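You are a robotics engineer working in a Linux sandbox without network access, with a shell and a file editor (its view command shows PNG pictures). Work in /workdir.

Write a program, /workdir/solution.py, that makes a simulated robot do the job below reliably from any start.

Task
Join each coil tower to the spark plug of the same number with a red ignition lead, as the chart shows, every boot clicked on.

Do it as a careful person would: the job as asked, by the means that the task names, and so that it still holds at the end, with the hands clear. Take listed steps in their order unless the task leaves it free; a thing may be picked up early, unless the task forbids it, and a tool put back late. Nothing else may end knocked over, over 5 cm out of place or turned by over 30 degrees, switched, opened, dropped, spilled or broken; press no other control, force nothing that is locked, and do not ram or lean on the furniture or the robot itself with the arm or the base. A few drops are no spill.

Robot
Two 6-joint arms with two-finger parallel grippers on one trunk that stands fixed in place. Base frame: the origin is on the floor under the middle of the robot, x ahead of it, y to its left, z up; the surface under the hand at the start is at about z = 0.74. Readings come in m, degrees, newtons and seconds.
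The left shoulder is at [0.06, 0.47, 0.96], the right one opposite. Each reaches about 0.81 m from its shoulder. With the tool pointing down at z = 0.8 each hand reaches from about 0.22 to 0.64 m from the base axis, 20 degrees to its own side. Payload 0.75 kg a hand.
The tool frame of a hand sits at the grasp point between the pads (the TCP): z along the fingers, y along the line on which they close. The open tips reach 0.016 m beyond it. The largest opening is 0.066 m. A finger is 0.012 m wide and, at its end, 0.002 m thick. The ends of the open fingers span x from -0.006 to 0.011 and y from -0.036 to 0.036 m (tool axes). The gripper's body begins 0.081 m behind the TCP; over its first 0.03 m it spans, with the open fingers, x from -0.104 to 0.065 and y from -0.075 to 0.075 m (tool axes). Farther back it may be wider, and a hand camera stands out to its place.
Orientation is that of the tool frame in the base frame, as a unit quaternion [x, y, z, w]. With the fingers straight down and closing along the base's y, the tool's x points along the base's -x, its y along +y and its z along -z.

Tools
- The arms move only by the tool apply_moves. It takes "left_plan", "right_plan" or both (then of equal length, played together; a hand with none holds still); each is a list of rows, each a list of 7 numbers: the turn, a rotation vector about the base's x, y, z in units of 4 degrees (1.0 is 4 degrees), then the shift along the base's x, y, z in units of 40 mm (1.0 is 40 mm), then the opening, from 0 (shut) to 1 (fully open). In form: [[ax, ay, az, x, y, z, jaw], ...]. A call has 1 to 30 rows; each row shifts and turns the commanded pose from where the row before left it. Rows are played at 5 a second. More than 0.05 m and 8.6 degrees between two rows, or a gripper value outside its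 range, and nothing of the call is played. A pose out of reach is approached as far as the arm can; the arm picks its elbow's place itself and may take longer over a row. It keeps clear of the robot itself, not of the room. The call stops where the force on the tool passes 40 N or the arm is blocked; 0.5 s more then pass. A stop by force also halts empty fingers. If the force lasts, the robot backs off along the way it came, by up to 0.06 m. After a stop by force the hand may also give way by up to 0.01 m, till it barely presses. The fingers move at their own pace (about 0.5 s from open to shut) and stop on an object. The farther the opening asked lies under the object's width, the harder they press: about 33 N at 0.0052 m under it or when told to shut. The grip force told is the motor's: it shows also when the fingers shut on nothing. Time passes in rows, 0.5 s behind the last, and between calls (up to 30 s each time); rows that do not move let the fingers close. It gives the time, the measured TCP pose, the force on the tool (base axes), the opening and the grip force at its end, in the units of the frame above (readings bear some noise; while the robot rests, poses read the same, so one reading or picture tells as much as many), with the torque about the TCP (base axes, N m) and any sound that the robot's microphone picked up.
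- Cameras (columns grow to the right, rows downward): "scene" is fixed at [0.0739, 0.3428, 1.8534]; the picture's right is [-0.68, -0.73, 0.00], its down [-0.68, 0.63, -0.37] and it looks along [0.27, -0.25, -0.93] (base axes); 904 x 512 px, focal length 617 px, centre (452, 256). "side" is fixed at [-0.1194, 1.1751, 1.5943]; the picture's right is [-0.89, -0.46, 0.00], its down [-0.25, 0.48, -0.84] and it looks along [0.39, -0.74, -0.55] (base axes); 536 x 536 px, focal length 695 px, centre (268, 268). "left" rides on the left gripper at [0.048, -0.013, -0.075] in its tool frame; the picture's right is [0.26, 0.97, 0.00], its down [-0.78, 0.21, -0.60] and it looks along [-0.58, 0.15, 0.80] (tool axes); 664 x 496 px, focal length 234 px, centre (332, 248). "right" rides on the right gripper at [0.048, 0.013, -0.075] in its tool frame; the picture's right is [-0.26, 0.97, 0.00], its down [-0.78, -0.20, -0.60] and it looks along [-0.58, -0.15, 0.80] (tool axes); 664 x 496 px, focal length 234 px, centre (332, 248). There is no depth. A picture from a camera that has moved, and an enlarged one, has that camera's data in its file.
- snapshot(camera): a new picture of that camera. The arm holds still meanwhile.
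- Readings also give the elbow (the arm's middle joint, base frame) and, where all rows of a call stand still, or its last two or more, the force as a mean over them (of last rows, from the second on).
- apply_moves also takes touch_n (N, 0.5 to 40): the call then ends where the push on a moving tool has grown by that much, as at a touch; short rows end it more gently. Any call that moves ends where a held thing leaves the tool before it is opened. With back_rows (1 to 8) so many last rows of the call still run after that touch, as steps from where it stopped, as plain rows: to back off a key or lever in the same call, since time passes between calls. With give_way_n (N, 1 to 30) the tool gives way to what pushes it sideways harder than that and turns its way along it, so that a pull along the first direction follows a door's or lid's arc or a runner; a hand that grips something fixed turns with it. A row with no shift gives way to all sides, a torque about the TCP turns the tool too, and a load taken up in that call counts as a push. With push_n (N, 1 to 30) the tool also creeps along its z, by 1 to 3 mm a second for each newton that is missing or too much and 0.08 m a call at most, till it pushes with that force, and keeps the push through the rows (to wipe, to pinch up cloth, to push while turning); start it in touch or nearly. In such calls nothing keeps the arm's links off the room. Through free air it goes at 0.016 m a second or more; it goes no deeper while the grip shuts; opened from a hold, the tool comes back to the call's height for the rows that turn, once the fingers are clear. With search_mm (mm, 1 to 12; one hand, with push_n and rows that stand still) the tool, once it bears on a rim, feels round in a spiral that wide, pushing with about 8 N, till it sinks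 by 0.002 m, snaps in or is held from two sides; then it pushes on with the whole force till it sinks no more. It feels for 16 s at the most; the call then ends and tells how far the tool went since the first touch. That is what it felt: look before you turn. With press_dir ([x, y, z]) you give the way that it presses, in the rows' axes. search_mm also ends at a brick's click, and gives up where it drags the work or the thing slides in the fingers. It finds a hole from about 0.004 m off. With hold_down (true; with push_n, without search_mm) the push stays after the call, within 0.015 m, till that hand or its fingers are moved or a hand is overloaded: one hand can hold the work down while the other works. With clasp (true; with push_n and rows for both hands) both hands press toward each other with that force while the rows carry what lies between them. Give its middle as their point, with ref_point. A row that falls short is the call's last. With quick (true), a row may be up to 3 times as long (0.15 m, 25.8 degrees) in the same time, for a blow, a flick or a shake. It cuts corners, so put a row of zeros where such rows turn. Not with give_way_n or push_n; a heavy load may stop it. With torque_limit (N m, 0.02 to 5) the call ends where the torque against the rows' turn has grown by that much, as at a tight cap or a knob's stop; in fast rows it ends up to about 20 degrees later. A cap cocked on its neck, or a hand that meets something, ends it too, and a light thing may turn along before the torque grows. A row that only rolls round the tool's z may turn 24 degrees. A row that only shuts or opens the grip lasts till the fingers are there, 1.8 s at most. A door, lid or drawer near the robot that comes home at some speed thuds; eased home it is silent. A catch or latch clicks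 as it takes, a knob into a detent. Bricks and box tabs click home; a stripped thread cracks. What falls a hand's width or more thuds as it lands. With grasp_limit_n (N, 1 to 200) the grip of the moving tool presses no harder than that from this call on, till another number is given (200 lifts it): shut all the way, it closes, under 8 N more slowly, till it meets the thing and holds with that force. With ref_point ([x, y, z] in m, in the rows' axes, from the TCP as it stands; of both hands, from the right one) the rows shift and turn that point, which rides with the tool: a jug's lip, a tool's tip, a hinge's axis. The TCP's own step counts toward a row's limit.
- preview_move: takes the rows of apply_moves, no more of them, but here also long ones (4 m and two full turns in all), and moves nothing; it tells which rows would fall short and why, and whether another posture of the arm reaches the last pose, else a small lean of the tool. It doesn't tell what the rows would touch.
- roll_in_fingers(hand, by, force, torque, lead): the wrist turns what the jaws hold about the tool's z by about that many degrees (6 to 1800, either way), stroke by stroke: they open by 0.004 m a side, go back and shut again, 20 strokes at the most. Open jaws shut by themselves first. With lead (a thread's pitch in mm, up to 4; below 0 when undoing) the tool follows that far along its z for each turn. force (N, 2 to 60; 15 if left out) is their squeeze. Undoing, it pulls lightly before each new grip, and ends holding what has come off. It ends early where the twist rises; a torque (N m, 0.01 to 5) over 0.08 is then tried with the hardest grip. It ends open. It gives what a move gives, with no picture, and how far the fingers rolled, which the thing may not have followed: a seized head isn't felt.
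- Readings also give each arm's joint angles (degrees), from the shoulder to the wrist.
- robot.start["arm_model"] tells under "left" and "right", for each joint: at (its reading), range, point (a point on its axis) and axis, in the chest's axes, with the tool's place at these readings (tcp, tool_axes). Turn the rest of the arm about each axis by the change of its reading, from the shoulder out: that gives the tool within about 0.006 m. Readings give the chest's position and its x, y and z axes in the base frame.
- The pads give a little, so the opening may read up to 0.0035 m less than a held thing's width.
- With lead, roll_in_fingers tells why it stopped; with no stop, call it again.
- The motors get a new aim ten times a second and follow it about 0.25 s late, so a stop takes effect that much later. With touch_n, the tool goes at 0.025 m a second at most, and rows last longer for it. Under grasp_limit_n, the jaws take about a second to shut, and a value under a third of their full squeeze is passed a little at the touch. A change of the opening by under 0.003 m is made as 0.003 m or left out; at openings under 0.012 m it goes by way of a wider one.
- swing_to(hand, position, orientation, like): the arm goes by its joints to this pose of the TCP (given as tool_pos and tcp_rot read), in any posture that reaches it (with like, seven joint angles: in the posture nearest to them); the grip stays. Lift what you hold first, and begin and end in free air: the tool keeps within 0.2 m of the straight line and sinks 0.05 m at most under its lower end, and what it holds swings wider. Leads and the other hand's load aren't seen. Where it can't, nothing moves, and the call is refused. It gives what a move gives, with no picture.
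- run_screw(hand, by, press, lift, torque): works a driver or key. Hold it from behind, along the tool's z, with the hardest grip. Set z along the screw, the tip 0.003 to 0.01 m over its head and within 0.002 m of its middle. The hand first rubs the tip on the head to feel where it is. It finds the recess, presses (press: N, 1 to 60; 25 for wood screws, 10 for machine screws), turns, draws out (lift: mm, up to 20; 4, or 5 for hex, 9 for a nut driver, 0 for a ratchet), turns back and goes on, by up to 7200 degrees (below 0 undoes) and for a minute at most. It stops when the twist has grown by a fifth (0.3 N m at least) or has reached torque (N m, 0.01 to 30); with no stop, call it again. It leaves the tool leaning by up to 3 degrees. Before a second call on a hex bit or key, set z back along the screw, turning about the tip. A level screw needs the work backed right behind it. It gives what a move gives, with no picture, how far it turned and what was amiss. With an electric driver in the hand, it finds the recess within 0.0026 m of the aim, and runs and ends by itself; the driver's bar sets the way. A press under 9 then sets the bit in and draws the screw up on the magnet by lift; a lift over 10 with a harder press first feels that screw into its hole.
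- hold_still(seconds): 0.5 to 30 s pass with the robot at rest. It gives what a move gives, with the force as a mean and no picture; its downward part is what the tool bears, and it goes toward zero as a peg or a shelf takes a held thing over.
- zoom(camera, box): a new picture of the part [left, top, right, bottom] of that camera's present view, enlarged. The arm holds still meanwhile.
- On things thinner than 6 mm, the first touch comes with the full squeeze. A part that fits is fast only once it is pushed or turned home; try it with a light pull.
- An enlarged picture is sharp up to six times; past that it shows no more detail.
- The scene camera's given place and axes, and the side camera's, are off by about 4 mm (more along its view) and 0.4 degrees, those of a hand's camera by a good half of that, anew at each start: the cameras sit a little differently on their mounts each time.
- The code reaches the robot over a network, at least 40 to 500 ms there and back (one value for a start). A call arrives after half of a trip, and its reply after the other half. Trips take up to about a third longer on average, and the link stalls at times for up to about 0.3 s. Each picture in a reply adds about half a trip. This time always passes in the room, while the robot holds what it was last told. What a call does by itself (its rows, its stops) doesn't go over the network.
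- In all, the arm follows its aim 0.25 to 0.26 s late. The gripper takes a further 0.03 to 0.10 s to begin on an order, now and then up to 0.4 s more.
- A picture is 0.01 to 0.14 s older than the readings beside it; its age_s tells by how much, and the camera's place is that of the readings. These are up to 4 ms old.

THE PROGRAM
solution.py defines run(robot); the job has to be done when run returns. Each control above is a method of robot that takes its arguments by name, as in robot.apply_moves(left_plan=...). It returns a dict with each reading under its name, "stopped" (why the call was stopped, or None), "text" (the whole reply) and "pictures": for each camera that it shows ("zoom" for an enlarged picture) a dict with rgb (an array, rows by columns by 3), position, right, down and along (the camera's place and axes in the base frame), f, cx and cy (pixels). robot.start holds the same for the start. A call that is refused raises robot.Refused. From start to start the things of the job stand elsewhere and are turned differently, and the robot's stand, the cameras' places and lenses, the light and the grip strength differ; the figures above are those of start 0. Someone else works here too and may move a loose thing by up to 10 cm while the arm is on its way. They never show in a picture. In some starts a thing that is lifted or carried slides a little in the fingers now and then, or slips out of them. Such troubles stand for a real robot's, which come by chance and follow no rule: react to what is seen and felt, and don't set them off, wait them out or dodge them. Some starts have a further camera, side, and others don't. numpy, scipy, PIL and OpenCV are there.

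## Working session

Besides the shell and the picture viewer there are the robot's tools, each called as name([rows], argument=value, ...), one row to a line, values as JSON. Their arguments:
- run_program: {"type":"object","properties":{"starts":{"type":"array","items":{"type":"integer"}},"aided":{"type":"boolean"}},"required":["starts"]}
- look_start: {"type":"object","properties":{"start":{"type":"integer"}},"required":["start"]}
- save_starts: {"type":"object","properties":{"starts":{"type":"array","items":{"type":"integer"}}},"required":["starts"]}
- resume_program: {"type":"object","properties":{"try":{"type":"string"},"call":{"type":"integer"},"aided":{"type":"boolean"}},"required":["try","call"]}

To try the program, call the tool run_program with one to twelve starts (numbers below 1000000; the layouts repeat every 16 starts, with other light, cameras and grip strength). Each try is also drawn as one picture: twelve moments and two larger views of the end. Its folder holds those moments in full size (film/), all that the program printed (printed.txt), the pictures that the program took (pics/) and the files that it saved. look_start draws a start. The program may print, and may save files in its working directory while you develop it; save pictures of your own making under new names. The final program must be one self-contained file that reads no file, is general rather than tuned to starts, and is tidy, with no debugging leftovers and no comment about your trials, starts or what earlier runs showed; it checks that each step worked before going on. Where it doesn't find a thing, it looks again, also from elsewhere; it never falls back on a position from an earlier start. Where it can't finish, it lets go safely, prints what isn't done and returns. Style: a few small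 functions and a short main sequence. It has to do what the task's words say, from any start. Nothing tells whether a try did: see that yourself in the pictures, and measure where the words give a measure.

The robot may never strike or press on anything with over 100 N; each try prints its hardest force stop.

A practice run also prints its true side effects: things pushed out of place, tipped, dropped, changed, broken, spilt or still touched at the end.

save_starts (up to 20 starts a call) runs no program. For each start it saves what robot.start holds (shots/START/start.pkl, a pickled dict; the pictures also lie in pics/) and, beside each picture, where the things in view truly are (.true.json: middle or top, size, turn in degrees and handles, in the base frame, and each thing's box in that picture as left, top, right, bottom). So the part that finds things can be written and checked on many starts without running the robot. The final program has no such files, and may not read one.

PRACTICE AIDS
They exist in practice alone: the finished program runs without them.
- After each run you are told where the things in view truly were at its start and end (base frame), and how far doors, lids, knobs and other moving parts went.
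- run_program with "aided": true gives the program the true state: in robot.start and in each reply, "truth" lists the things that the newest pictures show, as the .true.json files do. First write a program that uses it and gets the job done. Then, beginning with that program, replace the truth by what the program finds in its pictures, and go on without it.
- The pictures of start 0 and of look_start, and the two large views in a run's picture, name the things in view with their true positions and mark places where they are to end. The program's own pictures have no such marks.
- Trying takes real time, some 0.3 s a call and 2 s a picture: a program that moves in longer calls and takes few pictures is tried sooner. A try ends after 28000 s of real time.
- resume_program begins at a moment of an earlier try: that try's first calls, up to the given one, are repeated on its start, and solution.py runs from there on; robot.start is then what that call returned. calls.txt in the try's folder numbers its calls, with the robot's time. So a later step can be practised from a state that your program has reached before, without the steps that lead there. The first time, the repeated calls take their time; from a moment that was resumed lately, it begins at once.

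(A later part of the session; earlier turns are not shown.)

```bash
cd /workdir && cat src/60_plan* src/70_steps* src/90_main*
```

```text
# ---------------------------------------------------------------- planning

def filled(*spans):
    return np.array(list(product(*[np.linspace(low, high, 2 + int((high - low) / 12)) for low, high in spans]))) * MM


GRIPPER = np.concatenate([filled((-22, 22), (-75, 75), (-100, -68)), filled((-104, -55), (-23, 23), (-150, -98)),
                          filled((35, 65), (-25, 25), (-95, -70)), filled((-22, 25), (-44, 44), (-68, -45)),
                          filled((-12, 14), (-33, 33), (-45, -15)), filled((-2, 8), (-22, 22), (-15, 14))])
RIG_BOXES = [[(24, 110), (-205, 205), (-60, -41)], [(84, 500), (-205, 205), (-60, 72)], [(52, 84), (-195, -10), (-60, 46)],
             [(28, 84), (20, 190), (-60, 51)], [(-2, 52), (-176, 171), (-60, 6)]]
STAND = np.array([0.18, 0, 0.835])

# held is the boot's pose in the tool's frame; back is how far behind the boot's end its lead is taken.
Grasp = namedtuple("Grasp", "hand boot tool held back seats")


def hover_pose(tool):
    return frame([0, 0, 0.04] + 0.015 * unit(tool[:3, 0] * [1, 1, 0])) @ tool


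def fits(hand, rig, tool, margin=0.01):
    """Whether a hand can take a pose and keep clear of the rig, its boots and the robot's stand."""
    if not (0.22 < hand.stretch(tool) < REACH + 0.01 - margin and abs(hand.twist(tool)) < 150):
        return False
    boxes = np.array(RIG_BOXES + [[(-35, 30), (post.y - 10, post.y + 10), (-60, 10)] for post in rig.posts if post.booted]) * MM
    points = place(tool, GRIPPER)
    local = place(inv(rig.pose), points)
    apart = np.maximum(boxes[:, None, :, 0] - local, local - boxes[:, None, :, 1]).clip(0)
    return min(norm(apart, axis=-1).min(), (points - STAND)[:, ::2].max(1).min()) > margin


def flat(pose):
    return np.r_[pose[:2, 3], np.radians(yaw_of(pose[:3, 0]))]


def grasp_options(view, boot):
    """Yields (cost, spot, back) for places on a boot and on its lead where the fingers might close."""
    spot = ahead(boot.pose, -boot.kind.hold)
    beside = view.at(view.layers, laid(lattice((-8, 0, 8), (-21, -17, -14, 14, 17, 21)), flat(spot)[None]))
    across = view.at(view.layers, laid(lattice(range(-30, 0, 4), [0]), flat(boot.pose)[None]))
    yield 4 * (1 - beside[..., GREEN_SHARE].mean()) + 8 * across[..., RED_SHARE].mean(), spot, 0
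    *_, (paths, _) = view.follow(boot, 0.26)
    for index in range(6, 36, 3):
        (x, y, _), way = paths[0, index], paths[0, index - 2, :2] - paths[0, index + 2, :2]
        spot = frame([x, y, TABLE + 0.009], heading(yaw_of(way)))
        beside = view.at(view.layers, laid(lattice((-8, 0, 8), (-24, -19, -14, -9, 9, 14, 19, 24)), flat(spot)[None]))
        doubt = view.at(view.toll, paths[:1, :index + 3, :2]).mean()
        yield 1.2 + 4 * index * STEP + 8 * (1 - beside[..., GREEN_SHARE].mean()) + 4 * doubt, spot, index * STEP


def choose_grasp(hands, rig, view, boot, chance):
    """The best grasp on a boot or its lead: one that can seat it, else one to lay it elsewhere; or None."""
    options = []
    for (cost, spot, back), hand, flip, pitch, roll in product(
            grasp_options(view, boot), hands.values(), (0, 180), (PITCH, 30, 14, 0, -15), (0, -10, 10, -22, 22)):
        seats = hand.name == boot.kind.hand and not back and not flip and pitch > 0 and abs(roll) <= 10
        tool = grasp_pose(spot @ frame(axes=heading(flip)), pitch, roll)
        level = inv(grasp_pose(frame(axes=heading(flip)), pitch))
        held = ahead(level, back + boot.kind.length if back else boot.kind.hold)
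        cost += (not seats) + flip / 400 + abs(pitch - (0 if flip else PITCH)) / 100 + abs(roll) / 80 + chance()
        options.append((cost, Grasp(hand, boot, tool, held, back, seats)))
    for cost, grasp in sorted(options, key=lambda option: option[0]):
        if fits(grasp.hand, rig, grasp.tool) and fits(grasp.hand, rig, hover_pose(grasp.tool), 0.005):
            note("grasp", cost, grasp)  # DEV
            return grasp
    return None


def choose_place(hands, rig, view, grasp, anchor, chance):
    """The tool's pose for laying a boot where it lies free and its own hand can take it up.
    anchor is the post that holds the lead's other end, if any."""
    kind, giver, old = grasp.boot.kind, grasp.hand, grasp.boot.pose[:2, 3]
    taker = giver if grasp.back else hands[kind.hand]
    points = np.array(list(product(np.arange(0.27, 0.5, 0.015), np.arange(-0.45, 0.46, 0.015))))
    if grasp.back:
        way = unit(old - points)
        spots = np.c_[points + way * (grasp.back + kind.length), np.arctan2(way[:, 1], way[:, 0])]
        costs = 10 * (grasp.back + kind.length + 0.06 - norm(old - points, axis=1)).clip(0)
    else:
        spots = np.c_[np.repeat(points + [kind.hold, 0], 7, 0), np.tile(np.radians(np.arange(-45, 46, 15)), len(points))]
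        points, costs = np.repeat(points, 7, 0), 0.2 * np.abs(spots[:, 2])
    for width, weight in ((24, 5), (40, 1.5)):
        ground = laid(lattice(np.linspace(-kind.length / MM - 5, 10, 12), np.linspace(-width, width, 13)), spots)
        costs += weight * (1 - view.at(view.layers, ground)[..., GREEN_SHARE].mean(1))
    costs += norm(spots[:, :2] - old, axis=1) * 0.5 + 20 * (0.08 - view.at(view.table, spots[:, None, :2])[:, 0]).clip(0)
    if anchor:
        costs += 30 * (norm(points - anchor.pose[:2, 3], axis=1) - 0.7 * (LEAD_LENGTH - grasp.back)).clip(0)
    fallback = None
    for x, y, yaw in spots[np.argsort(costs + [0.3 * chance() for _ in costs])]:
        boot = frame([x, y, TABLE + kind.radius], heading(np.degrees(yaw)))
        tools = (boot @ frame(axes=heading(0, 0, lean)) @ inv(grasp.held) for lean in (0, -12, 12, -24, 24))
        tool = next((tool for tool in tools if fits(giver, rig, tool, 0.015)), None)
        if tool is not None and fits(taker, rig, boot @ inv(usual_hold(kind)), 0.025):
            return tool
        fallback = tool if fallback is None else fallback
    if fallback is None:
        raise Trouble("there is no room to lay the boot down")
    return fallback


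# ---------------------------------------------------------------- handling a boot

CARRY_HEIGHT, CLEAR_DEPTH = 0.835, -0.1
WIDE, LOOSE = 0.036, 0.032


def find_boot(hand, boot):
    """A lying boot's exact pose, seen from the hand over it."""
    shape = boot_shape(boot.kind)
    picture, hidden = hand.look(place(boot.pose, [-boot.kind.length / 2, 0, 0]), 2.2)
    ray = unit(boot.pose[:3, 3] - picture.pose[:3, 3])
    poses = np.concatenate([pose_grid(frame(ray * depth) @ boot.pose, 0.022 * np.eye(3)[:2], 2 * MM, range(-12, 13, 4))
                            for depth in (-0.012, 0, 0.012)])
    pose, score = search(shape, poses, picture, hidden, picture.f / 100, 120)
    fit = refine(shape, pose, [(picture, hidden)], [0.01] * 4 + [5, 6], None, (12, 8, 5, 3))
    note("fit", "lying", shape, boot.pose, score, fit, picture, hidden)  # DEV
    if fit.share < 0.55:
        raise Trouble("the boot is not where it was seen")
    return fit.pose


def find_held(hand, kind, held):
    """A held boot's exact pose in the tool's frame."""
    shape, guess, pad = boot_shape(kind, hand.opening), hand.pose @ held, place(hand.pose, PAD)
    picture, hidden = hand.look(place(guess, [-kind.length / 2, 0, 0]), 2.5)
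    tilted = [frame(pad, turn(guess[:3, 1] * np.radians(angle))) @ frame(-pad) @ guess for angle in range(-15, 16, 3)]
    poses = np.concatenate([pose_grid(pose, [guess[:3, 0] * 0.012, guess[:3, 2] * 0.005], MM) for pose in tilted])
    pose, score = search(shape, poses, picture, hidden, picture.f / 130, 150)
    fit = refine(shape, pose, [(picture, hidden)], [4 * MM, MM, 3 * MM, 0.01, 4, 1.5])
    note("fit", "held", shape, guess, score, fit, picture, hidden)  # DEV
    if fit.share < 0.5:
        raise Trouble("the boot does not lie right in the fingers")
    return inv(hand.pose) @ fit.pose


def pick(rig, grasp):
    hand, boot, tool = grasp.hand, grasp.boot, grasp.tool
    hand.bias = min((post for post in rig.posts if post.kind.hand == hand.name),
                    key=lambda post: norm(post.pose[:3, 3] - tool[:3, 3])).bias
    hand.jaw = WIDE / FULL_OPENING
    hand.come_over(hover_pose(tool))
    hand.move(hover_pose(tool), 0.02)
    if not grasp.back:
        tool = find_boot(hand, boot) @ inv(boot.pose) @ tool
    hand.touch_down(tool)
    note("pose", "down", hand, tool)  # DEV
    hand.grip(0)
    hand.rise(CARRY_HEIGHT)
    note("pose", "lifted", hand, tool)  # DEV
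    thinnest, thickest = (0.002, 0.009) if grasp.back else (0.008, 2 * boot.kind.radius + 0.002)
    if not thinnest < hand.opening < thickest:
        raise Trouble("the grasp failed")


def draw_back(hand, rig):
    """Brings the hand straight back from among the posts or from beside the rig."""
    depth = place(inv(rig.pose), hand.pose[:3, 3])[0]
    if depth > CLEAR_DEPTH + 0.02:
        hand.move(frame(rig.pose[:3, 0] * (CLEAR_DEPTH - depth)) @ hand.pose, 0.015)


def carry(hand, rig, goal):
    draw_back(hand, rig)
    hand.move(raised(goal, CARRY_HEIGHT - goal[2, 3]), 0.02)


def release(hand):
    hand.grip(LOOSE)
    hand.move(hand.pose @ frame([0, 0, -0.045]), 0.01)


def lay_down(hand, rig, tool):
    carry(hand, rig, tool)
    hand.touch_down(tool)
    release(hand)


def aim(hand, rig, post, held):
    """Brings a boot close before its post and corrects the hand's bias from the view past it."""
    hand.move(frame([0, -0.008 * hand.side, 0]) @ post.tool_for(hand, held, -0.025), 0.008)
    picture, hidden = hand.look(place(post.pose, [0, 0, 0.005]), 2.5)
    hidden |= cover(boot_shape(post.kind), hand.pose @ held, picture, 6)
    fit = refine(rig.shape(), rig.pose, [(picture, hidden)], [3 * MM] * 3 + [0.3] * 3)
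    note("aim", rig, post, fit, picture, hidden)  # DEV
    if fit.share > 0.35:
        hand.align(fit.pose, rig.pose)


def push_home(hand, post, held):
    """Threads a boot on and presses it ever harder. Tells whether it clicked."""
    hand.snapped = False
    for depth in (-0.012, -0.006, 0, 0.005):
        hand.move(post.tool_for(hand, held, depth), 0.004)
        note("push", depth, hand, post, held)  # DEV
    for force in (6, 10, 14, 18, 22, 26, 29):
        hand.press(post.pose[:3, 0], force, 1.6, give_way_n=2)
        note("push", force, hand, post, held)  # DEV
        depth, *aside = (inv(post.pose) @ hand.pose @ held)[:3, 3]
        if hand.snapped or depth > post.kind.seat + 0.008 or norm(aside) > 0.008 or (force > 10 and depth < 0.006):
            break
    hand.press(post.pose[:3, 0], 1, 2, give_way_n=1)
    note("push", 1, hand, post, held)  # DEV
    return hand.snapped


def seat(hand, rig, post, held):
    carry(hand, rig, post.tool_for(hand, held, -0.075))
    for _ in range(3):
        hand.bias = post.bias
        hand.move(post.tool_for(hand, held, -0.075), 0.01)
        held = find_held(hand, post.kind, held)
        aim(hand, rig, post, held)
        if push_home(hand, post, held):
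            post.booted = True
            return release(hand)
    raise Trouble(f"the boot does not click onto {post}")


def let_go(hand, rig):
    """After a mishap: lays down what the hand still holds, clear of the rig."""
    if hand.jaw == 0 and hand.opening > 0.002:
        hand.rise(TABLE + POST_HEIGHT)
        draw_back(hand, rig)
        hand.touch_down(raised(hand.pose, TABLE + 0.022 - hand.pose[2, 3]))
    if hand.jaw == 0:
        release(hand)


# ---------------------------------------------------------------- the job

STRAY_COST = 10


def survey(robot, rig, camera):
    lens = Picture(robot.start["pictures"][camera])
    return Overview([(enlarged(robot, camera, lens, lens.size * middle, 2), False)
                     for middle in product((0.25, 0.75), repeat=2)], rig)


def partner(view, post):
    """The loose boot on the lead that hangs from a post, or None."""
    own, other = ([boot for boot in view.boots if (boot.kind is post.kind) == same][:4] for same in (True, False))
    if not other:
        return None
    ends = [Boot(post.kind, ahead(post.pose, post.kind.seat))] + own
    costs = np.array([view.links(end, other) for end in ends])
    rest = np.minimum(costs[1:], 2 * STRAY_COST) - 2 * STRAY_COST
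    totals = []
    for index in range(len(other)):
        others = np.delete(rest, index, 1)
        totals.append(costs[0, index] + others[linear_sum_assignment(others)].sum())
    note("partner", view, ends, other, costs, totals)  # DEV
    best = int(np.argmin(totals))
    return other[best] if costs[0, best] < 2 * STRAY_COST else None


def next_grasp(hands, rig, view, anchor, chance):
    """A grasp on the loose end of the lead at the anchor; without one, on the lead that lies most in the way."""
    if anchor:
        boots = [boot for boot in [partner(view, anchor)] if boot]
    else:
        boots = sorted(view.boots, key=lambda boot: abs(boot.pose[1, 3] + 0.04 * hands[boot.kind.hand].side) + 0.05 * chance())
    return next(filter(None, (choose_grasp(hands, rig, view, boot, chance) for boot in boots)), None)


def advance(robot, hands, rig, pair, chance):
    """Takes one boot a step nearer to its post."""
    anchor = next((post for post in pair.values() if post.booted), None)
    for camera in ("scene", "side"):
        if camera in robot.start["pictures"]:
            view = survey(robot, rig, camera)
            note("view", view, robot)  # DEV
            grasp = next_grasp(hands, rig, view, anchor, chance)
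            if grasp:
                break
    else:
        raise Trouble("no boot is to be had")
    if grasp.seats:
        pick(rig, grasp)
        seat(grasp.hand, rig, pair[grasp.boot.kind.name], grasp.held)
    else:
        spot = choose_place(hands, rig, view, grasp, anchor, chance)
        pick(rig, grasp)
        lay_down(grasp.hand, rig, spot)


def open_pair(hands, rig):
    """The tower and plug to be joined next: a pair that is begun, else the one hardest to reach."""
    pairs = [{post.kind.name: post for post in rig.posts if post.number == number} for number in DIGITS]
    pairs = [pair for pair in pairs if not all(post.booted for post in pair.values())]
    return max(pairs, default=None, key=lambda pair: max(
        post.booted + norm(post.pose[:3, 3] - hands[post.kind.hand].shoulder) for post in pair.values()))


def withdraw(hands, rig):
    for hand in hands.values():
        for _ in range(3):
            try:
                let_go(hand, rig)
                hand.park()
                break
            except Trouble as trouble:
                print(f"{hand.name} hand: {trouble}")


def run(robot):
    hands = {name: Hand(robot, name) for name in ("left", "right")}
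    for hand in hands.values():
        hand.park()
    rig = Rig(robot)
    for hand in hands.values():
        rig.read(hand)
    random, idle = np.random.default_rng(0), 0
    while (pair := open_pair(hands, rig)) and idle < 8:
        done = sum(post.booted for post in rig.posts)
        try:
            advance(robot, hands, rig, pair, lambda: random.normal(0, 0.15 * max(0, idle - 1)))
        except Trouble as trouble:
            print(trouble)
        withdraw(hands, rig)
        idle = idle + 1 if sum(post.booted for post in rig.posts) <= done else 0
    missing = [str(post) for post in rig.posts if not post.booted]
    print("Not done: no boot on " + ", ".join(missing) if missing else "All four leads are clicked on.")
```

```bash
cd /workdir && cat src/10_vision* src/40_rig* src/50_overview*
```

```text
# ---------------------------------------------------------------- geometry

def turn(vector):
    """Rotation matrix of a rotation vector."""
    return cv2.Rodrigues(np.asarray(vector, float))[0]


def turn_of(matrix):
    """Rotation vector of a rotation matrix."""
    return Rotation.from_matrix(matrix).as_rotvec()


def frame(position=(0, 0, 0), axes=np.eye(3)):
    pose = np.eye(4)
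    pose[:3, :3], pose[:3, 3] = axes, position
    return pose


def heading(yaw, pitch=0.0, roll=0.0):
    """Axes whose x points along yaw, raised by pitch, and rolled about itself (degrees)."""
    return Rotation.from_euler("ZXY", [yaw, roll, -pitch], degrees=True).as_matrix()


def yaw_of(vector):
    return np.degrees(np.arctan2(vector[1], vector[0]))


def place(pose, points):
    return np.asarray(points, float) @ pose[:3, :3].T + pose[:3, 3]


def gap(pose, goal):
    """The shift and the turn, in base axes, that take a pose to a goal."""
    return np.r_[goal[:3, 3] - pose[:3, 3], turn_of(goal[:3, :3] @ pose[:3, :3].T)]


def moved(pose, way):
    return frame(pose[:3, 3] + way[:3], turn(way[3:]) @ pose[:3, :3])


def unit(vector):
    return vector / np.maximum(norm(vector, axis=-1, keepdims=True), 1e-12)


class Picture:
    """A picture with the pose and lens of its camera; pixel centres lie at whole numbers."""

    def __init__(self, data):
        self.rgb = data["rgb"].astype(np.float32)
        self.size = np.array(self.rgb.shape[1::-1])
        self.f, self.centre = data["f"], np.array([data["cx"], data["cy"]]) - 0.5
        axes = np.column_stack([data["right"], data["down"], data["along"]])
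        self.pose = frame(data["position"], Rotation.from_matrix(axes).as_matrix())

    def local(self, points):
        return (np.asarray(points) - self.pose[:3, 3]) @ self.pose[:3, :3]

    def pixels(self, points):
        local = self.local(points)
        return self.centre + self.f * local[..., :2] / np.maximum(local[..., 2:], 1e-4)

    def holds(self, pixels, margin=0):
        return ((pixels >= margin) & (pixels <= self.size - 1 - margin)).all(-1)

    def blurred(self, sigma):
        return cv2.GaussianBlur(self.rgb, (0, 0), sigma)


def sample(image, pixels):
    """The image's values at a two-dimensional array of pixel positions."""
    return cv2.remap(image, pixels.astype(np.float32), None, cv2.INTER_LINEAR, borderMode=cv2.BORDER_REPLICATE)


# ---------------------------------------------------------------- fitting outlines to pictures

# A part is a convex solid or a flat polygon. Its cue lists the changes of colour that may be
# met on leaving it; a part without a cue only hides others. Later parts hide earlier ones.
Part = namedtuple("Part", "points cue name flat", defaults=[False])
Edges = namedtuple("Edges", "points normals cues names")
Fit = namedtuple("Fit", "pose share spread")

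LIGHTER, GREENER, YELLOWER = np.array([[1 / 3, 1 / 3, 1 / 3], [-1.5, 2, -0.5], [0.5, 0.5, -1]])
BRIGHT, DARK, RED, BRASS = ([cue] * 4 for cue in (-LIGHTER, LIGHTER, GREENER / 2, -YELLOWER))
NEUTRAL = [GREENER, -GREENER / 2, LIGHTER / 2, -LIGHTER / 2]
DULL = [GREENER, -GREENER / 2, LIGHTER / 2, LIGHTER / 2]


def outline(parts, pose, picture, hidden=None, spacing=4):
    """The visible points of the parts' outlines, with their outward normals in the picture."""
    owner = np.full(picture.size[::-1], -1, np.int16)
    ranks, found = {}, []
    for part in parts:
        world = place(pose, part.points[:, :3])
        corners = picture.pixels(world)
        if picture.local(world)[:, 2].min() < 0.004 or (corners.max(0) < 0).any() or (corners.min(0) > picture.size).any():
            continue
        ring = np.arange(len(corners)) if part.flat else cv2.convexHull(corners.astype(np.float32), returnPoints=False)[:, 0]
        if cv2.contourArea(corners[ring].astype(np.float32), True) < 0:
            ring = ring[::-1]
        rank = ranks.setdefault(part.name, len(ranks))
        cv2.fillPoly(owner, [np.round(corners[ring] * 4).astype(np.int32)], rank, shift=2)
        if part.cue is not None:
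            sides = corners[np.roll(ring, -1)] - corners[ring]
            ends = np.r_[0, np.cumsum(norm(sides, axis=1))]
            along = np.arange(spacing / 2, ends[-1], spacing)
            side = np.searchsorted(ends, along) - 1
            share = ((along - ends[side]) / np.diff(ends)[side])[:, None]
            points = part.points[ring[side]] * (1 - share) + part.points[np.roll(ring, -1)[side]] * share
            found.append((points, unit(sides[side])[:, ::-1] * [1, -1], np.tile(part.cue, (len(side), 1, 1)), np.full(len(side), rank)))
    if not found:
        return Edges(np.zeros((0, 3)), np.zeros((0, 2)), np.zeros((0, 4, 3)), np.array([], str))
    if hidden is not None:
        owner[hidden] = len(ranks)
    points, normals, cues, rank = map(np.concatenate, zip(*found))
    pixels = picture.pixels(place(pose, points[:, :3]))
    inner, outer = (owner[tuple(np.clip(np.round(pixels + k * normals), 0, picture.size - 1).astype(int).T[::-1])] for k in (-1, 2))
    seen = picture.holds(pixels, 4) & (inner <= rank) & (outer < rank)
    return Edges(points[seen], normals[seen], cues[seen].astype(np.float32), np.array(list(ranks))[rank[seen]])


def cover(parts, pose, picture, margin=0):
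    """The pixels that convex parts take up."""
    mask = np.zeros(picture.size[::-1], np.uint8)
    for part in parts:
        corners = np.clip(picture.pixels(place(pose, part.points[:, :3])), -3e4, 3e4)
        cv2.fillConvexPoly(mask, cv2.convexHull(np.round(corners).astype(np.int32)), 1)
    return cv2.dilate(mask, np.ones((2 * margin + 1,) * 2, np.uint8)) > 0


def contrast(inside, outside, cues):
    """How strongly the colour changes from inside to outside in a way that the cues allow."""
    change = ((outside - inside) @ cues.transpose(0, 2, 1)).max(-1)
    return change / ((inside + outside).mean(-1, keepdims=True).mean(1) / 2 + 25)


def search(parts, poses, picture, hidden=None, blur=2.0, count=250):
    """Of poses that lie close together, the one whose outline suits the picture best, and its score."""
    edges = outline(parts, poses[len(poses) // 2], picture, hidden)
    if len(edges.points) < 10:
        return poses[len(poses) // 2], 0.0
    pick = slice(None, None, 1 + len(edges.points) // count)
    points, step, cues = edges.points[pick], edges.normals[pick, None] * blur, edges.cues[pick]
    image, scores = picture.blurred(blur / 2), []
    for batch in np.array_split(poses, 1 + len(poses) // 2000):
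        pixels = picture.pixels((batch[:, :3, :3] @ points.T + batch[:, :3, 3:]).transpose(2, 0, 1))
        inside, outside = sample(image, pixels - step), sample(image, pixels + step)
        change = ((outside - inside) @ cues.transpose(0, 2, 1)).max(-1) / ((inside + outside).mean(-1) / 2 + 25)
        scores.append((np.tanh(change / 0.3) * picture.holds(pixels)).mean(0))
    scores = np.concatenate(scores)
    return poses[scores.argmax()], scores.max()


def pose_grid(pose, shifts, step, turns=(0,), axis=(0, 0, 1)):
    """Poses round a given one: shifted along up to three base vectors and turned about its origin."""
    offsets = np.zeros((1, 3))
    for shift in np.asarray(shifts, float):
        count = int(round(norm(shift) / step))
        offsets = (offsets[:, None] + np.linspace(-1, 1, 2 * count + 1)[:, None] * shift).reshape(-1, 3)
    poses = np.array([frame(pose[:3, 3], turn(np.radians(angle) * np.asarray(axis)) @ pose[:3, :3]) for angle in turns])
    poses = np.repeat(poses, len(offsets), 0)
    poses[:, :3, 3] += np.tile(offsets, (len(turns), 1))
    return poses


def match(edges, pose, picture, image, reach):
    """For each outline point: the pixel of the picture's edge near it, and that edge's weight."""
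    pixels = picture.pixels(place(pose, edges.points[:, :3]))
    offsets = np.arange(-reach - 2, reach + 2.1, 0.5)
    line = pixels[:, None] + offsets[:, None] * edges.normals[:, None]
    across = edges.normals[:, None, ::-1] * [1, -1]
    colours = sum(sample(image, line + k * across) for k in (-1.5, 0, 1.5)) / 3
    strength = contrast(colours[:, :-6], colours[:, 6:], edges.cues)
    before, middle, after = strength[:, :-2], strength[:, 1:-1], strength[:, 2:]
    offsets = offsets[4:-4]
    merit = np.where((middle > before) & (middle >= after), middle, 0) * np.exp(-0.7 * (offsets / reach) ** 2)
    best = np.arange(len(pixels)), merit.argmax(1)
    bend = np.minimum(before[best] - 2 * middle[best] + after[best], -1e-6)
    offset = offsets[best[1]] + 0.25 * np.clip((before[best] - after[best]) / bend, -1, 1)
    return pixels + offset[:, None] * edges.normals, np.clip((merit[best] - 0.04) / 0.16, 0, 1)


def refine(parts, start, views, sigma, prior=None, reaches=(8, 5, 3, 3)):
    """Fits a pose to the edges in (picture, hidden) views. sigma: how far it may differ from the
    prior, as shifts (m) along and turns (degrees) about its own axes."""
    pose, prior = start, start if prior is None else prior
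    firmness = np.diag(1 / np.r_[sigma[:3], np.radians(sigma[3:])] ** 2)
    images = [picture.blurred(0.8) for picture, _ in views]
    for reach in reaches:
        sets = []
        for (picture, hidden), image in zip(views, images):
            edges = outline(parts, pose, picture, hidden)
            if len(edges.points):
                sets.append((picture, edges, *match(edges, pose, picture, image, reach)))
        if not sets:
            return Fit(start, 0.0, inv(firmness))
        for scale in reach * np.array([1, 0.6, 0.4, 0.3]):
            slope, miss, weight = map(np.concatenate, zip(*[(*misfit(pose, *s[:3]), s[3]) for s in sets]))
            weight = weight / (1 + (miss / scale) ** 2) ** 2
            certainty = slope.T * (weight / EDGE_NOISE ** 2)
            back = inv(pose) @ prior
            spread = inv(certainty @ slope + firmness)
            step = spread @ (certainty @ miss + firmness @ np.r_[back[:3, 3], turn_of(back[:3, :3])])
            pose = pose @ frame(step[:3], turn(step[3:]))
    return Fit(pose, weight.mean(), spread)


def misfit(pose, picture, edges, targets):
    """How the outline points move along their normals as the pose changes, and how far they have to."""
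    points = edges.points[:, :3]
    world = place(pose, points)
    local = picture.local(world)
    slope = np.c_[edges.normals, -(edges.normals * local[:, :2]).sum(1) / local[:, 2]] * picture.f / local[:, 2:]
    slope = slope @ picture.pose[:3, :3].T @ pose[:3, :3]
    return np.c_[slope, np.cross(points, slope)], ((targets - picture.pixels(world)) * edges.normals).sum(1)




# ---------------------------------------------------------------- the rig

PAD = np.array([3, 0, 8]) * MM
PITCH = 22


def grasp_pose(spot, pitch=PITCH, roll=0):
    """The tool's pose that has a spot on a boot or lead between the finger tips."""
    return spot @ tool_pose((0, 0, 0), 0, pitch, roll) @ frame(-PAD)


def usual_hold(kind):
    """A boot's pose in the tool's frame."""
    return inv(grasp_pose(frame([-kind.hold, 0, 0])))


class Post:
    """A tower or plug: its pose at the tip, its number, and the bias of its hand there."""

    def __init__(self, kind, y, rig):
        self.kind, self.y, self.pose = kind, y, rig @ frame([0, y * MM, 0])
        self.number, self.bias, self.booted = None, None, False

    def __str__(self):
        return f"{self.kind.name} {self.number}"

    def tool_for(self, hand, held, depth):
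        """The tool's pose that has a held boot so deep on the post, leaning as far as the reach asks."""
        for lean in range(0, 41, 4):
            tool = frame(axes=heading(0, 0, -hand.side * lean)) @ inv(held)
            if hand.stretch(ahead(self.pose, self.kind.seat + 0.005) @ tool) < REACH:
                return ahead(self.pose, depth) @ tool
        raise Trouble(f"{self} is out of reach")


class Rig:
    def __init__(self, robot):
        self.pose = self.find(robot)
        self.posts = [Post(kind, y, self.pose) for kind in KINDS for y in kind.posts]

    @staticmethod
    def find(robot):
        shape, middle = rig_shape({}), frame([0.5, 0, TABLE + POST_HEIGHT])
        poses = pose_grid(middle, [[0.14, 0, 0], [0, 0.2, 0]], 5 * MM, range(-16, 17, 2))
        for camera in ("scene", "side", "scene"):
            if camera in robot.start["pictures"]:
                picture = Picture(robot.snapshot(camera=camera)["pictures"][camera])
                pose, score = search(shape, poses, picture, blur=2.5, count=150)
                if score > 0.5:
                    return refine(shape, pose, [(picture, None)], [0.02, 0.02, MM, 0.2, 0.2, 5], None, (4, 3, 2, 2)).pose
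        raise Trouble("the rig is not to be seen")

    def shape(self):
        """The rig with the digits that have been read and the boots that are on."""
        boots = [Part(turned([(-50, 14), (post.kind.seat / MM, 11)], post.y), None, "boots") for post in self.posts if post.booted]
        return rig_shape({post.y: post.number for post in self.posts if post.number}) + boots

    def sight(self, hand, post):
        """Looks at a post as its boot will, learns the hand's bias there, and rates each digit."""
        hand.jaw = 1.0
        view = raised(post.tool_for(hand, usual_hold(post.kind), -0.04), 0.012)
        for shift in ((0, 0, 0), (-0.015, 0.01, 0.01), (-0.01, -0.01, 0.02)):
            hand.move(frame(shift) @ view, 0.02)
            picture, hidden = hand.look(place(post.pose, [0.02, 0, 0.01]), 2)
            poses = pose_grid(post.pose, 0.03 * picture.pose[:3, :2].T, 1.5 * MM, (-4, 0, 4), picture.pose[:3, 2])
            pose, _ = search(self.shape(), poses @ inv(post.pose) @ self.pose, picture, hidden, picture.f / 150)
            fit = refine(self.shape(), pose, [(picture, hidden)], [0.02] * 3 + [5] * 3, None, (16, 12, 8, 5, 3))
            poses = pose_grid(fit.pose, 1.5 * MM * fit.pose[:3, 1:3].T, 0.5 * MM)
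            scores = {number: search([digit_shape(post.kind, post.y, number)], poses, picture, hidden)[1] for number in DIGITS}
            note("sight", post.y, fit, scores, picture, hidden, self, hand)  # DEV
            if fit.share > 0.4 and max(scores.values()) > 0.5:
                hand.align(fit.pose, self.pose)
                post.bias = hand.bias
                return scores
        raise Trouble(f"a {post.kind.name} is not to be made out")

    def read(self, hand):
        """Reads the numbers of the posts on a hand's side."""
        posts = sorted((post for post in self.posts if post.kind.hand == hand.name), key=lambda post: -abs(post.y))
        hand.come_over(posts[0].tool_for(hand, usual_hold(posts[0].kind), -0.06))
        scores = [self.sight(hand, post) for post in posts]
        numbers = max(permutations(DIGITS), key=lambda order: sum(map(dict.get, scores, order)))
        for post, number in zip(posts, numbers):
            post.number = number
        hand.park()


# ---------------------------------------------------------------- the table from above

CELL, CORNER, LEAD_LEVEL = 1.5 * MM, np.array([0.1, -0.78]), TABLE + 0.007
LEAD_LENGTH, STEP = 0.495, 6 * MM
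GREEN_SHARE, RED_SHARE, NEUTRAL_SHARE, LIGHT = range(4)
Boot = namedtuple("Boot", "kind pose")


def colour_layers(picture):
    """Per pixel: its shares of the table's green, of red and of neutral, and its relative brightness."""
    rgb = picture.blurred(0.8)
    hue, light = (rgb[..., 1] - rgb[..., 0]) / (rgb[..., 1] + rgb[..., 0] + 6), rgb.mean(-1)
    table = hue >= min(0.08, hue.max())
    hue = hue / max(0.1, np.median(hue[table]))
    green, red = np.clip((hue - 0.2) / 0.45, 0, 1), np.clip((-hue - 0.7) / 1.3, 0, 1)
    return np.dstack([green, red, 1 - green - red, light / (np.median(light[table]) + 1)])


def lattice(xs, ys):
    return np.array(list(product(xs, ys)), float) * MM


def laid(points, spots):
    """Points of the plane, laid at each of many spots (x, y, yaw in radians)."""
    turned_points = (points[:, 0] + 1j * points[:, 1]) * np.exp(1j * spots[:, 2:])
    return np.dstack([turned_points.real, turned_points.imag]) + spots[:, None, :2]


class Overview:
    """A map of the table from (picture, hidden) views. What they do not show has no share of any colour."""

    def __init__(self, views, rig):
        grid = np.mgrid[:520, :1040].transpose(1, 2, 0) * CELL + CORNER
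        self.layers, self.views = np.zeros((520, 1040, 4), np.float32), views
        for picture, hidden in views:
            shown = ~(hidden | cover(rig.shape(), rig.pose, picture, 2))
            pixels = picture.pixels(np.dstack([grid, np.full(grid.shape[:2], LEAD_LEVEL)]))
            fresh = picture.holds(pixels, -1) & (self.layers[..., :3].sum(-1) < 0.99)
            self.layers[fresh] = sample(colour_layers(picture) * shown[..., None], pixels)[fresh]
        red = self.layers[..., RED_SHARE]
        self.toll = (1 - 0.6 * np.clip(1 - self.layers[..., GREEN_SHARE] - red, 0, 1)
                     - np.clip(1.15 * cv2.GaussianBlur(red, (0, 0), 1), 0, 1)).clip(0).astype(np.float32)
        self.table = self.find_table()
        self.boots = self.find_boots()

    @staticmethod
    def at(image, points):
        batches = np.array_split((points[..., ::-1] - CORNER[::-1]) / CELL, 1 + len(points) // 30000)
        return np.concatenate([sample(image, batch) for batch in batches])

    def find_table(self):
        """Per cell: how far it lies within the table's edge."""
        green = cv2.erode((self.layers[..., GREEN_SHARE] > 0.8).astype(np.uint8), np.ones((9, 9), np.uint8))
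        inside = np.zeros_like(green)
        if green.any():
            cv2.fillConvexPoly(inside, cv2.convexHull(cv2.findNonZero(green)), 1)
        return cv2.distanceTransform(inside, cv2.DIST_L2, 3) * np.float32(CELL)

    def likeness(self, kind, spots):
        """How much each spot (x, y, yaw) looks like the middle of a boot with its lead."""
        half = kind.length / 2 / MM
        length = np.linspace(11 - half, half - 3, 6)
        body, flank, stub = (self.at(self.layers, laid(points, spots)).mean(1) for points in (
            lattice(length, (-5, 0, 5)), np.r_[lattice(length, (-14, 14)), lattice([half + 5] * 2, (-4, 4))],
            lattice(-half - np.array([3, 6, 9, 12]), [0])))
        light = body[:, LIGHT] / (flank[:, LIGHT] + 0.05)
        shade = np.clip((light - 0.72) / 0.3 if kind is GREY else (0.72 - light) / 0.15, -1, 1)
        unseen = 1 - stub[:, :3].sum(1)
        return ((body[:, NEUTRAL_SHARE] + 0.3 * body[:, RED_SHARE] - body[:, GREEN_SHARE]).clip(0)
                * (flank[:, GREEN_SHARE] + 0.7 * flank[:, RED_SHARE] + 0.5 * (1 - flank[:, :3].sum(1)))
                * (0.1 + 0.9 * stub[:, RED_SHARE] + 0.5 * unseen) * (0.75 + 0.25 * shade))

    def find_boots(self):
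        """The loose boots, the clearest first."""
        neutral, green, red = (cv2.blur(self.layers[..., layer], (size, size)) for layer, size in (
            (NEUTRAL_SHARE, 7), (GREEN_SHARE, 25), (RED_SHARE, 81)))
        middles = np.argwhere((neutral > 0.55) & (green > 0.1) & (red > 0.001) & (self.table > 0)) * CELL + CORNER
        if not len(middles):
            return []
        spots = np.c_[np.repeat(middles, 48, 0), np.tile(np.radians(np.arange(48) * 7.5), len(middles))]
        scores, boots = np.array([self.likeness(kind, spots) for kind in KINDS]), []
        while scores.max() > 0.35:
            row, best = np.unravel_index(scores.argmax(), scores.shape)
            kind, (x, y, yaw) = KINDS[row], spots[best]
            note("boot", kind, spots[best], scores[:, best])  # DEV
            boots.append(Boot(kind, ahead(frame([x, y, TABLE + kind.radius], heading(np.degrees(yaw))), kind.length / 2)))
            along, across = np.abs((spots[:, :2] - [x, y]) @ heading(np.degrees(yaw))[:2, :2]).T
            scores[:, (along < kind.length / 2 + 0.008) & (across < 0.012)] = 0
        return boots

    def tail(self, boot):
        """Where on the map a boot's lead begins, and its direction (radians)."""
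        point, eye = place(boot.pose, [-boot.kind.length, 0, 0]), self.views[0][0].pose[:3, 3]
        seen = eye + (point - eye) * (LEAD_LEVEL - eye[2]) / (point[2] - eye[2])
        return np.r_[seen[:2], np.radians(yaw_of(-boot.pose[:3, 0]))]

    def follow(self, boot, length):
        """Follows a lead from its boot. Yields, step by step, the likeliest paths and their costs."""
        bends = np.radians([-28, -18, -10, -4, 0, 4, 10, 18, 28])
        start = self.tail(boot)
        paths = np.c_[laid(lattice([0], range(-4, 5, 2)), start[None])[0], np.full(5, start[2])][:, None]
        costs = np.zeros(5)
        for _ in range(int(length / STEP)):
            angles = (paths[:, -1, 2:] + bends).ravel()
            way = STEP * np.c_[np.cos(angles), np.sin(angles)]
            points = np.repeat(paths[:, -1, :2], len(bends), 0) + way
            costs = (costs[:, None] + 2.0 * bends ** 2).ravel() + self.at(self.toll, np.stack([points, points - way / 2], 1)).mean(1)
            order = costs.argsort()
            cells = np.round(np.c_[points / (2.5 * MM), angles % (2 * np.pi) / 0.12][order]) @ [1e6, 1e3, 1]
            keep = order[np.sort(np.unique(cells, return_index=True)[1])[:1500]]
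            paths = np.concatenate([paths[keep // len(bends)], np.c_[points, angles][keep, None]], 1)
            costs = costs[keep]
            yield paths, costs

    def links(self, boot, others):
        """The cost of the best path of a lead's length from a boot to each of some others."""
        best = np.full(len(others), np.inf)
        for paths, costs in self.follow(boot, 1.15 * LEAD_LENGTH):
            excess = (paths.shape[1] - 1) * STEP / LEAD_LENGTH - 1
            for index, end in enumerate(map(self.tail, others) if excess > -0.2 else ()):
                miss = norm(paths[:, -1, :2] - end[:2], axis=1) / STEP + 2 * (1 + np.cos(paths[:, -1, 2] - end[2]))
                total = costs + miss + (excess / 0.06) ** 2
                if total.min() < best[index]: self.dev[id(boot), index] = paths[total.argmin()]  # DEV
                best[index] = min(best[index], total.min())
        return best
    dev = {}  # DEV
```

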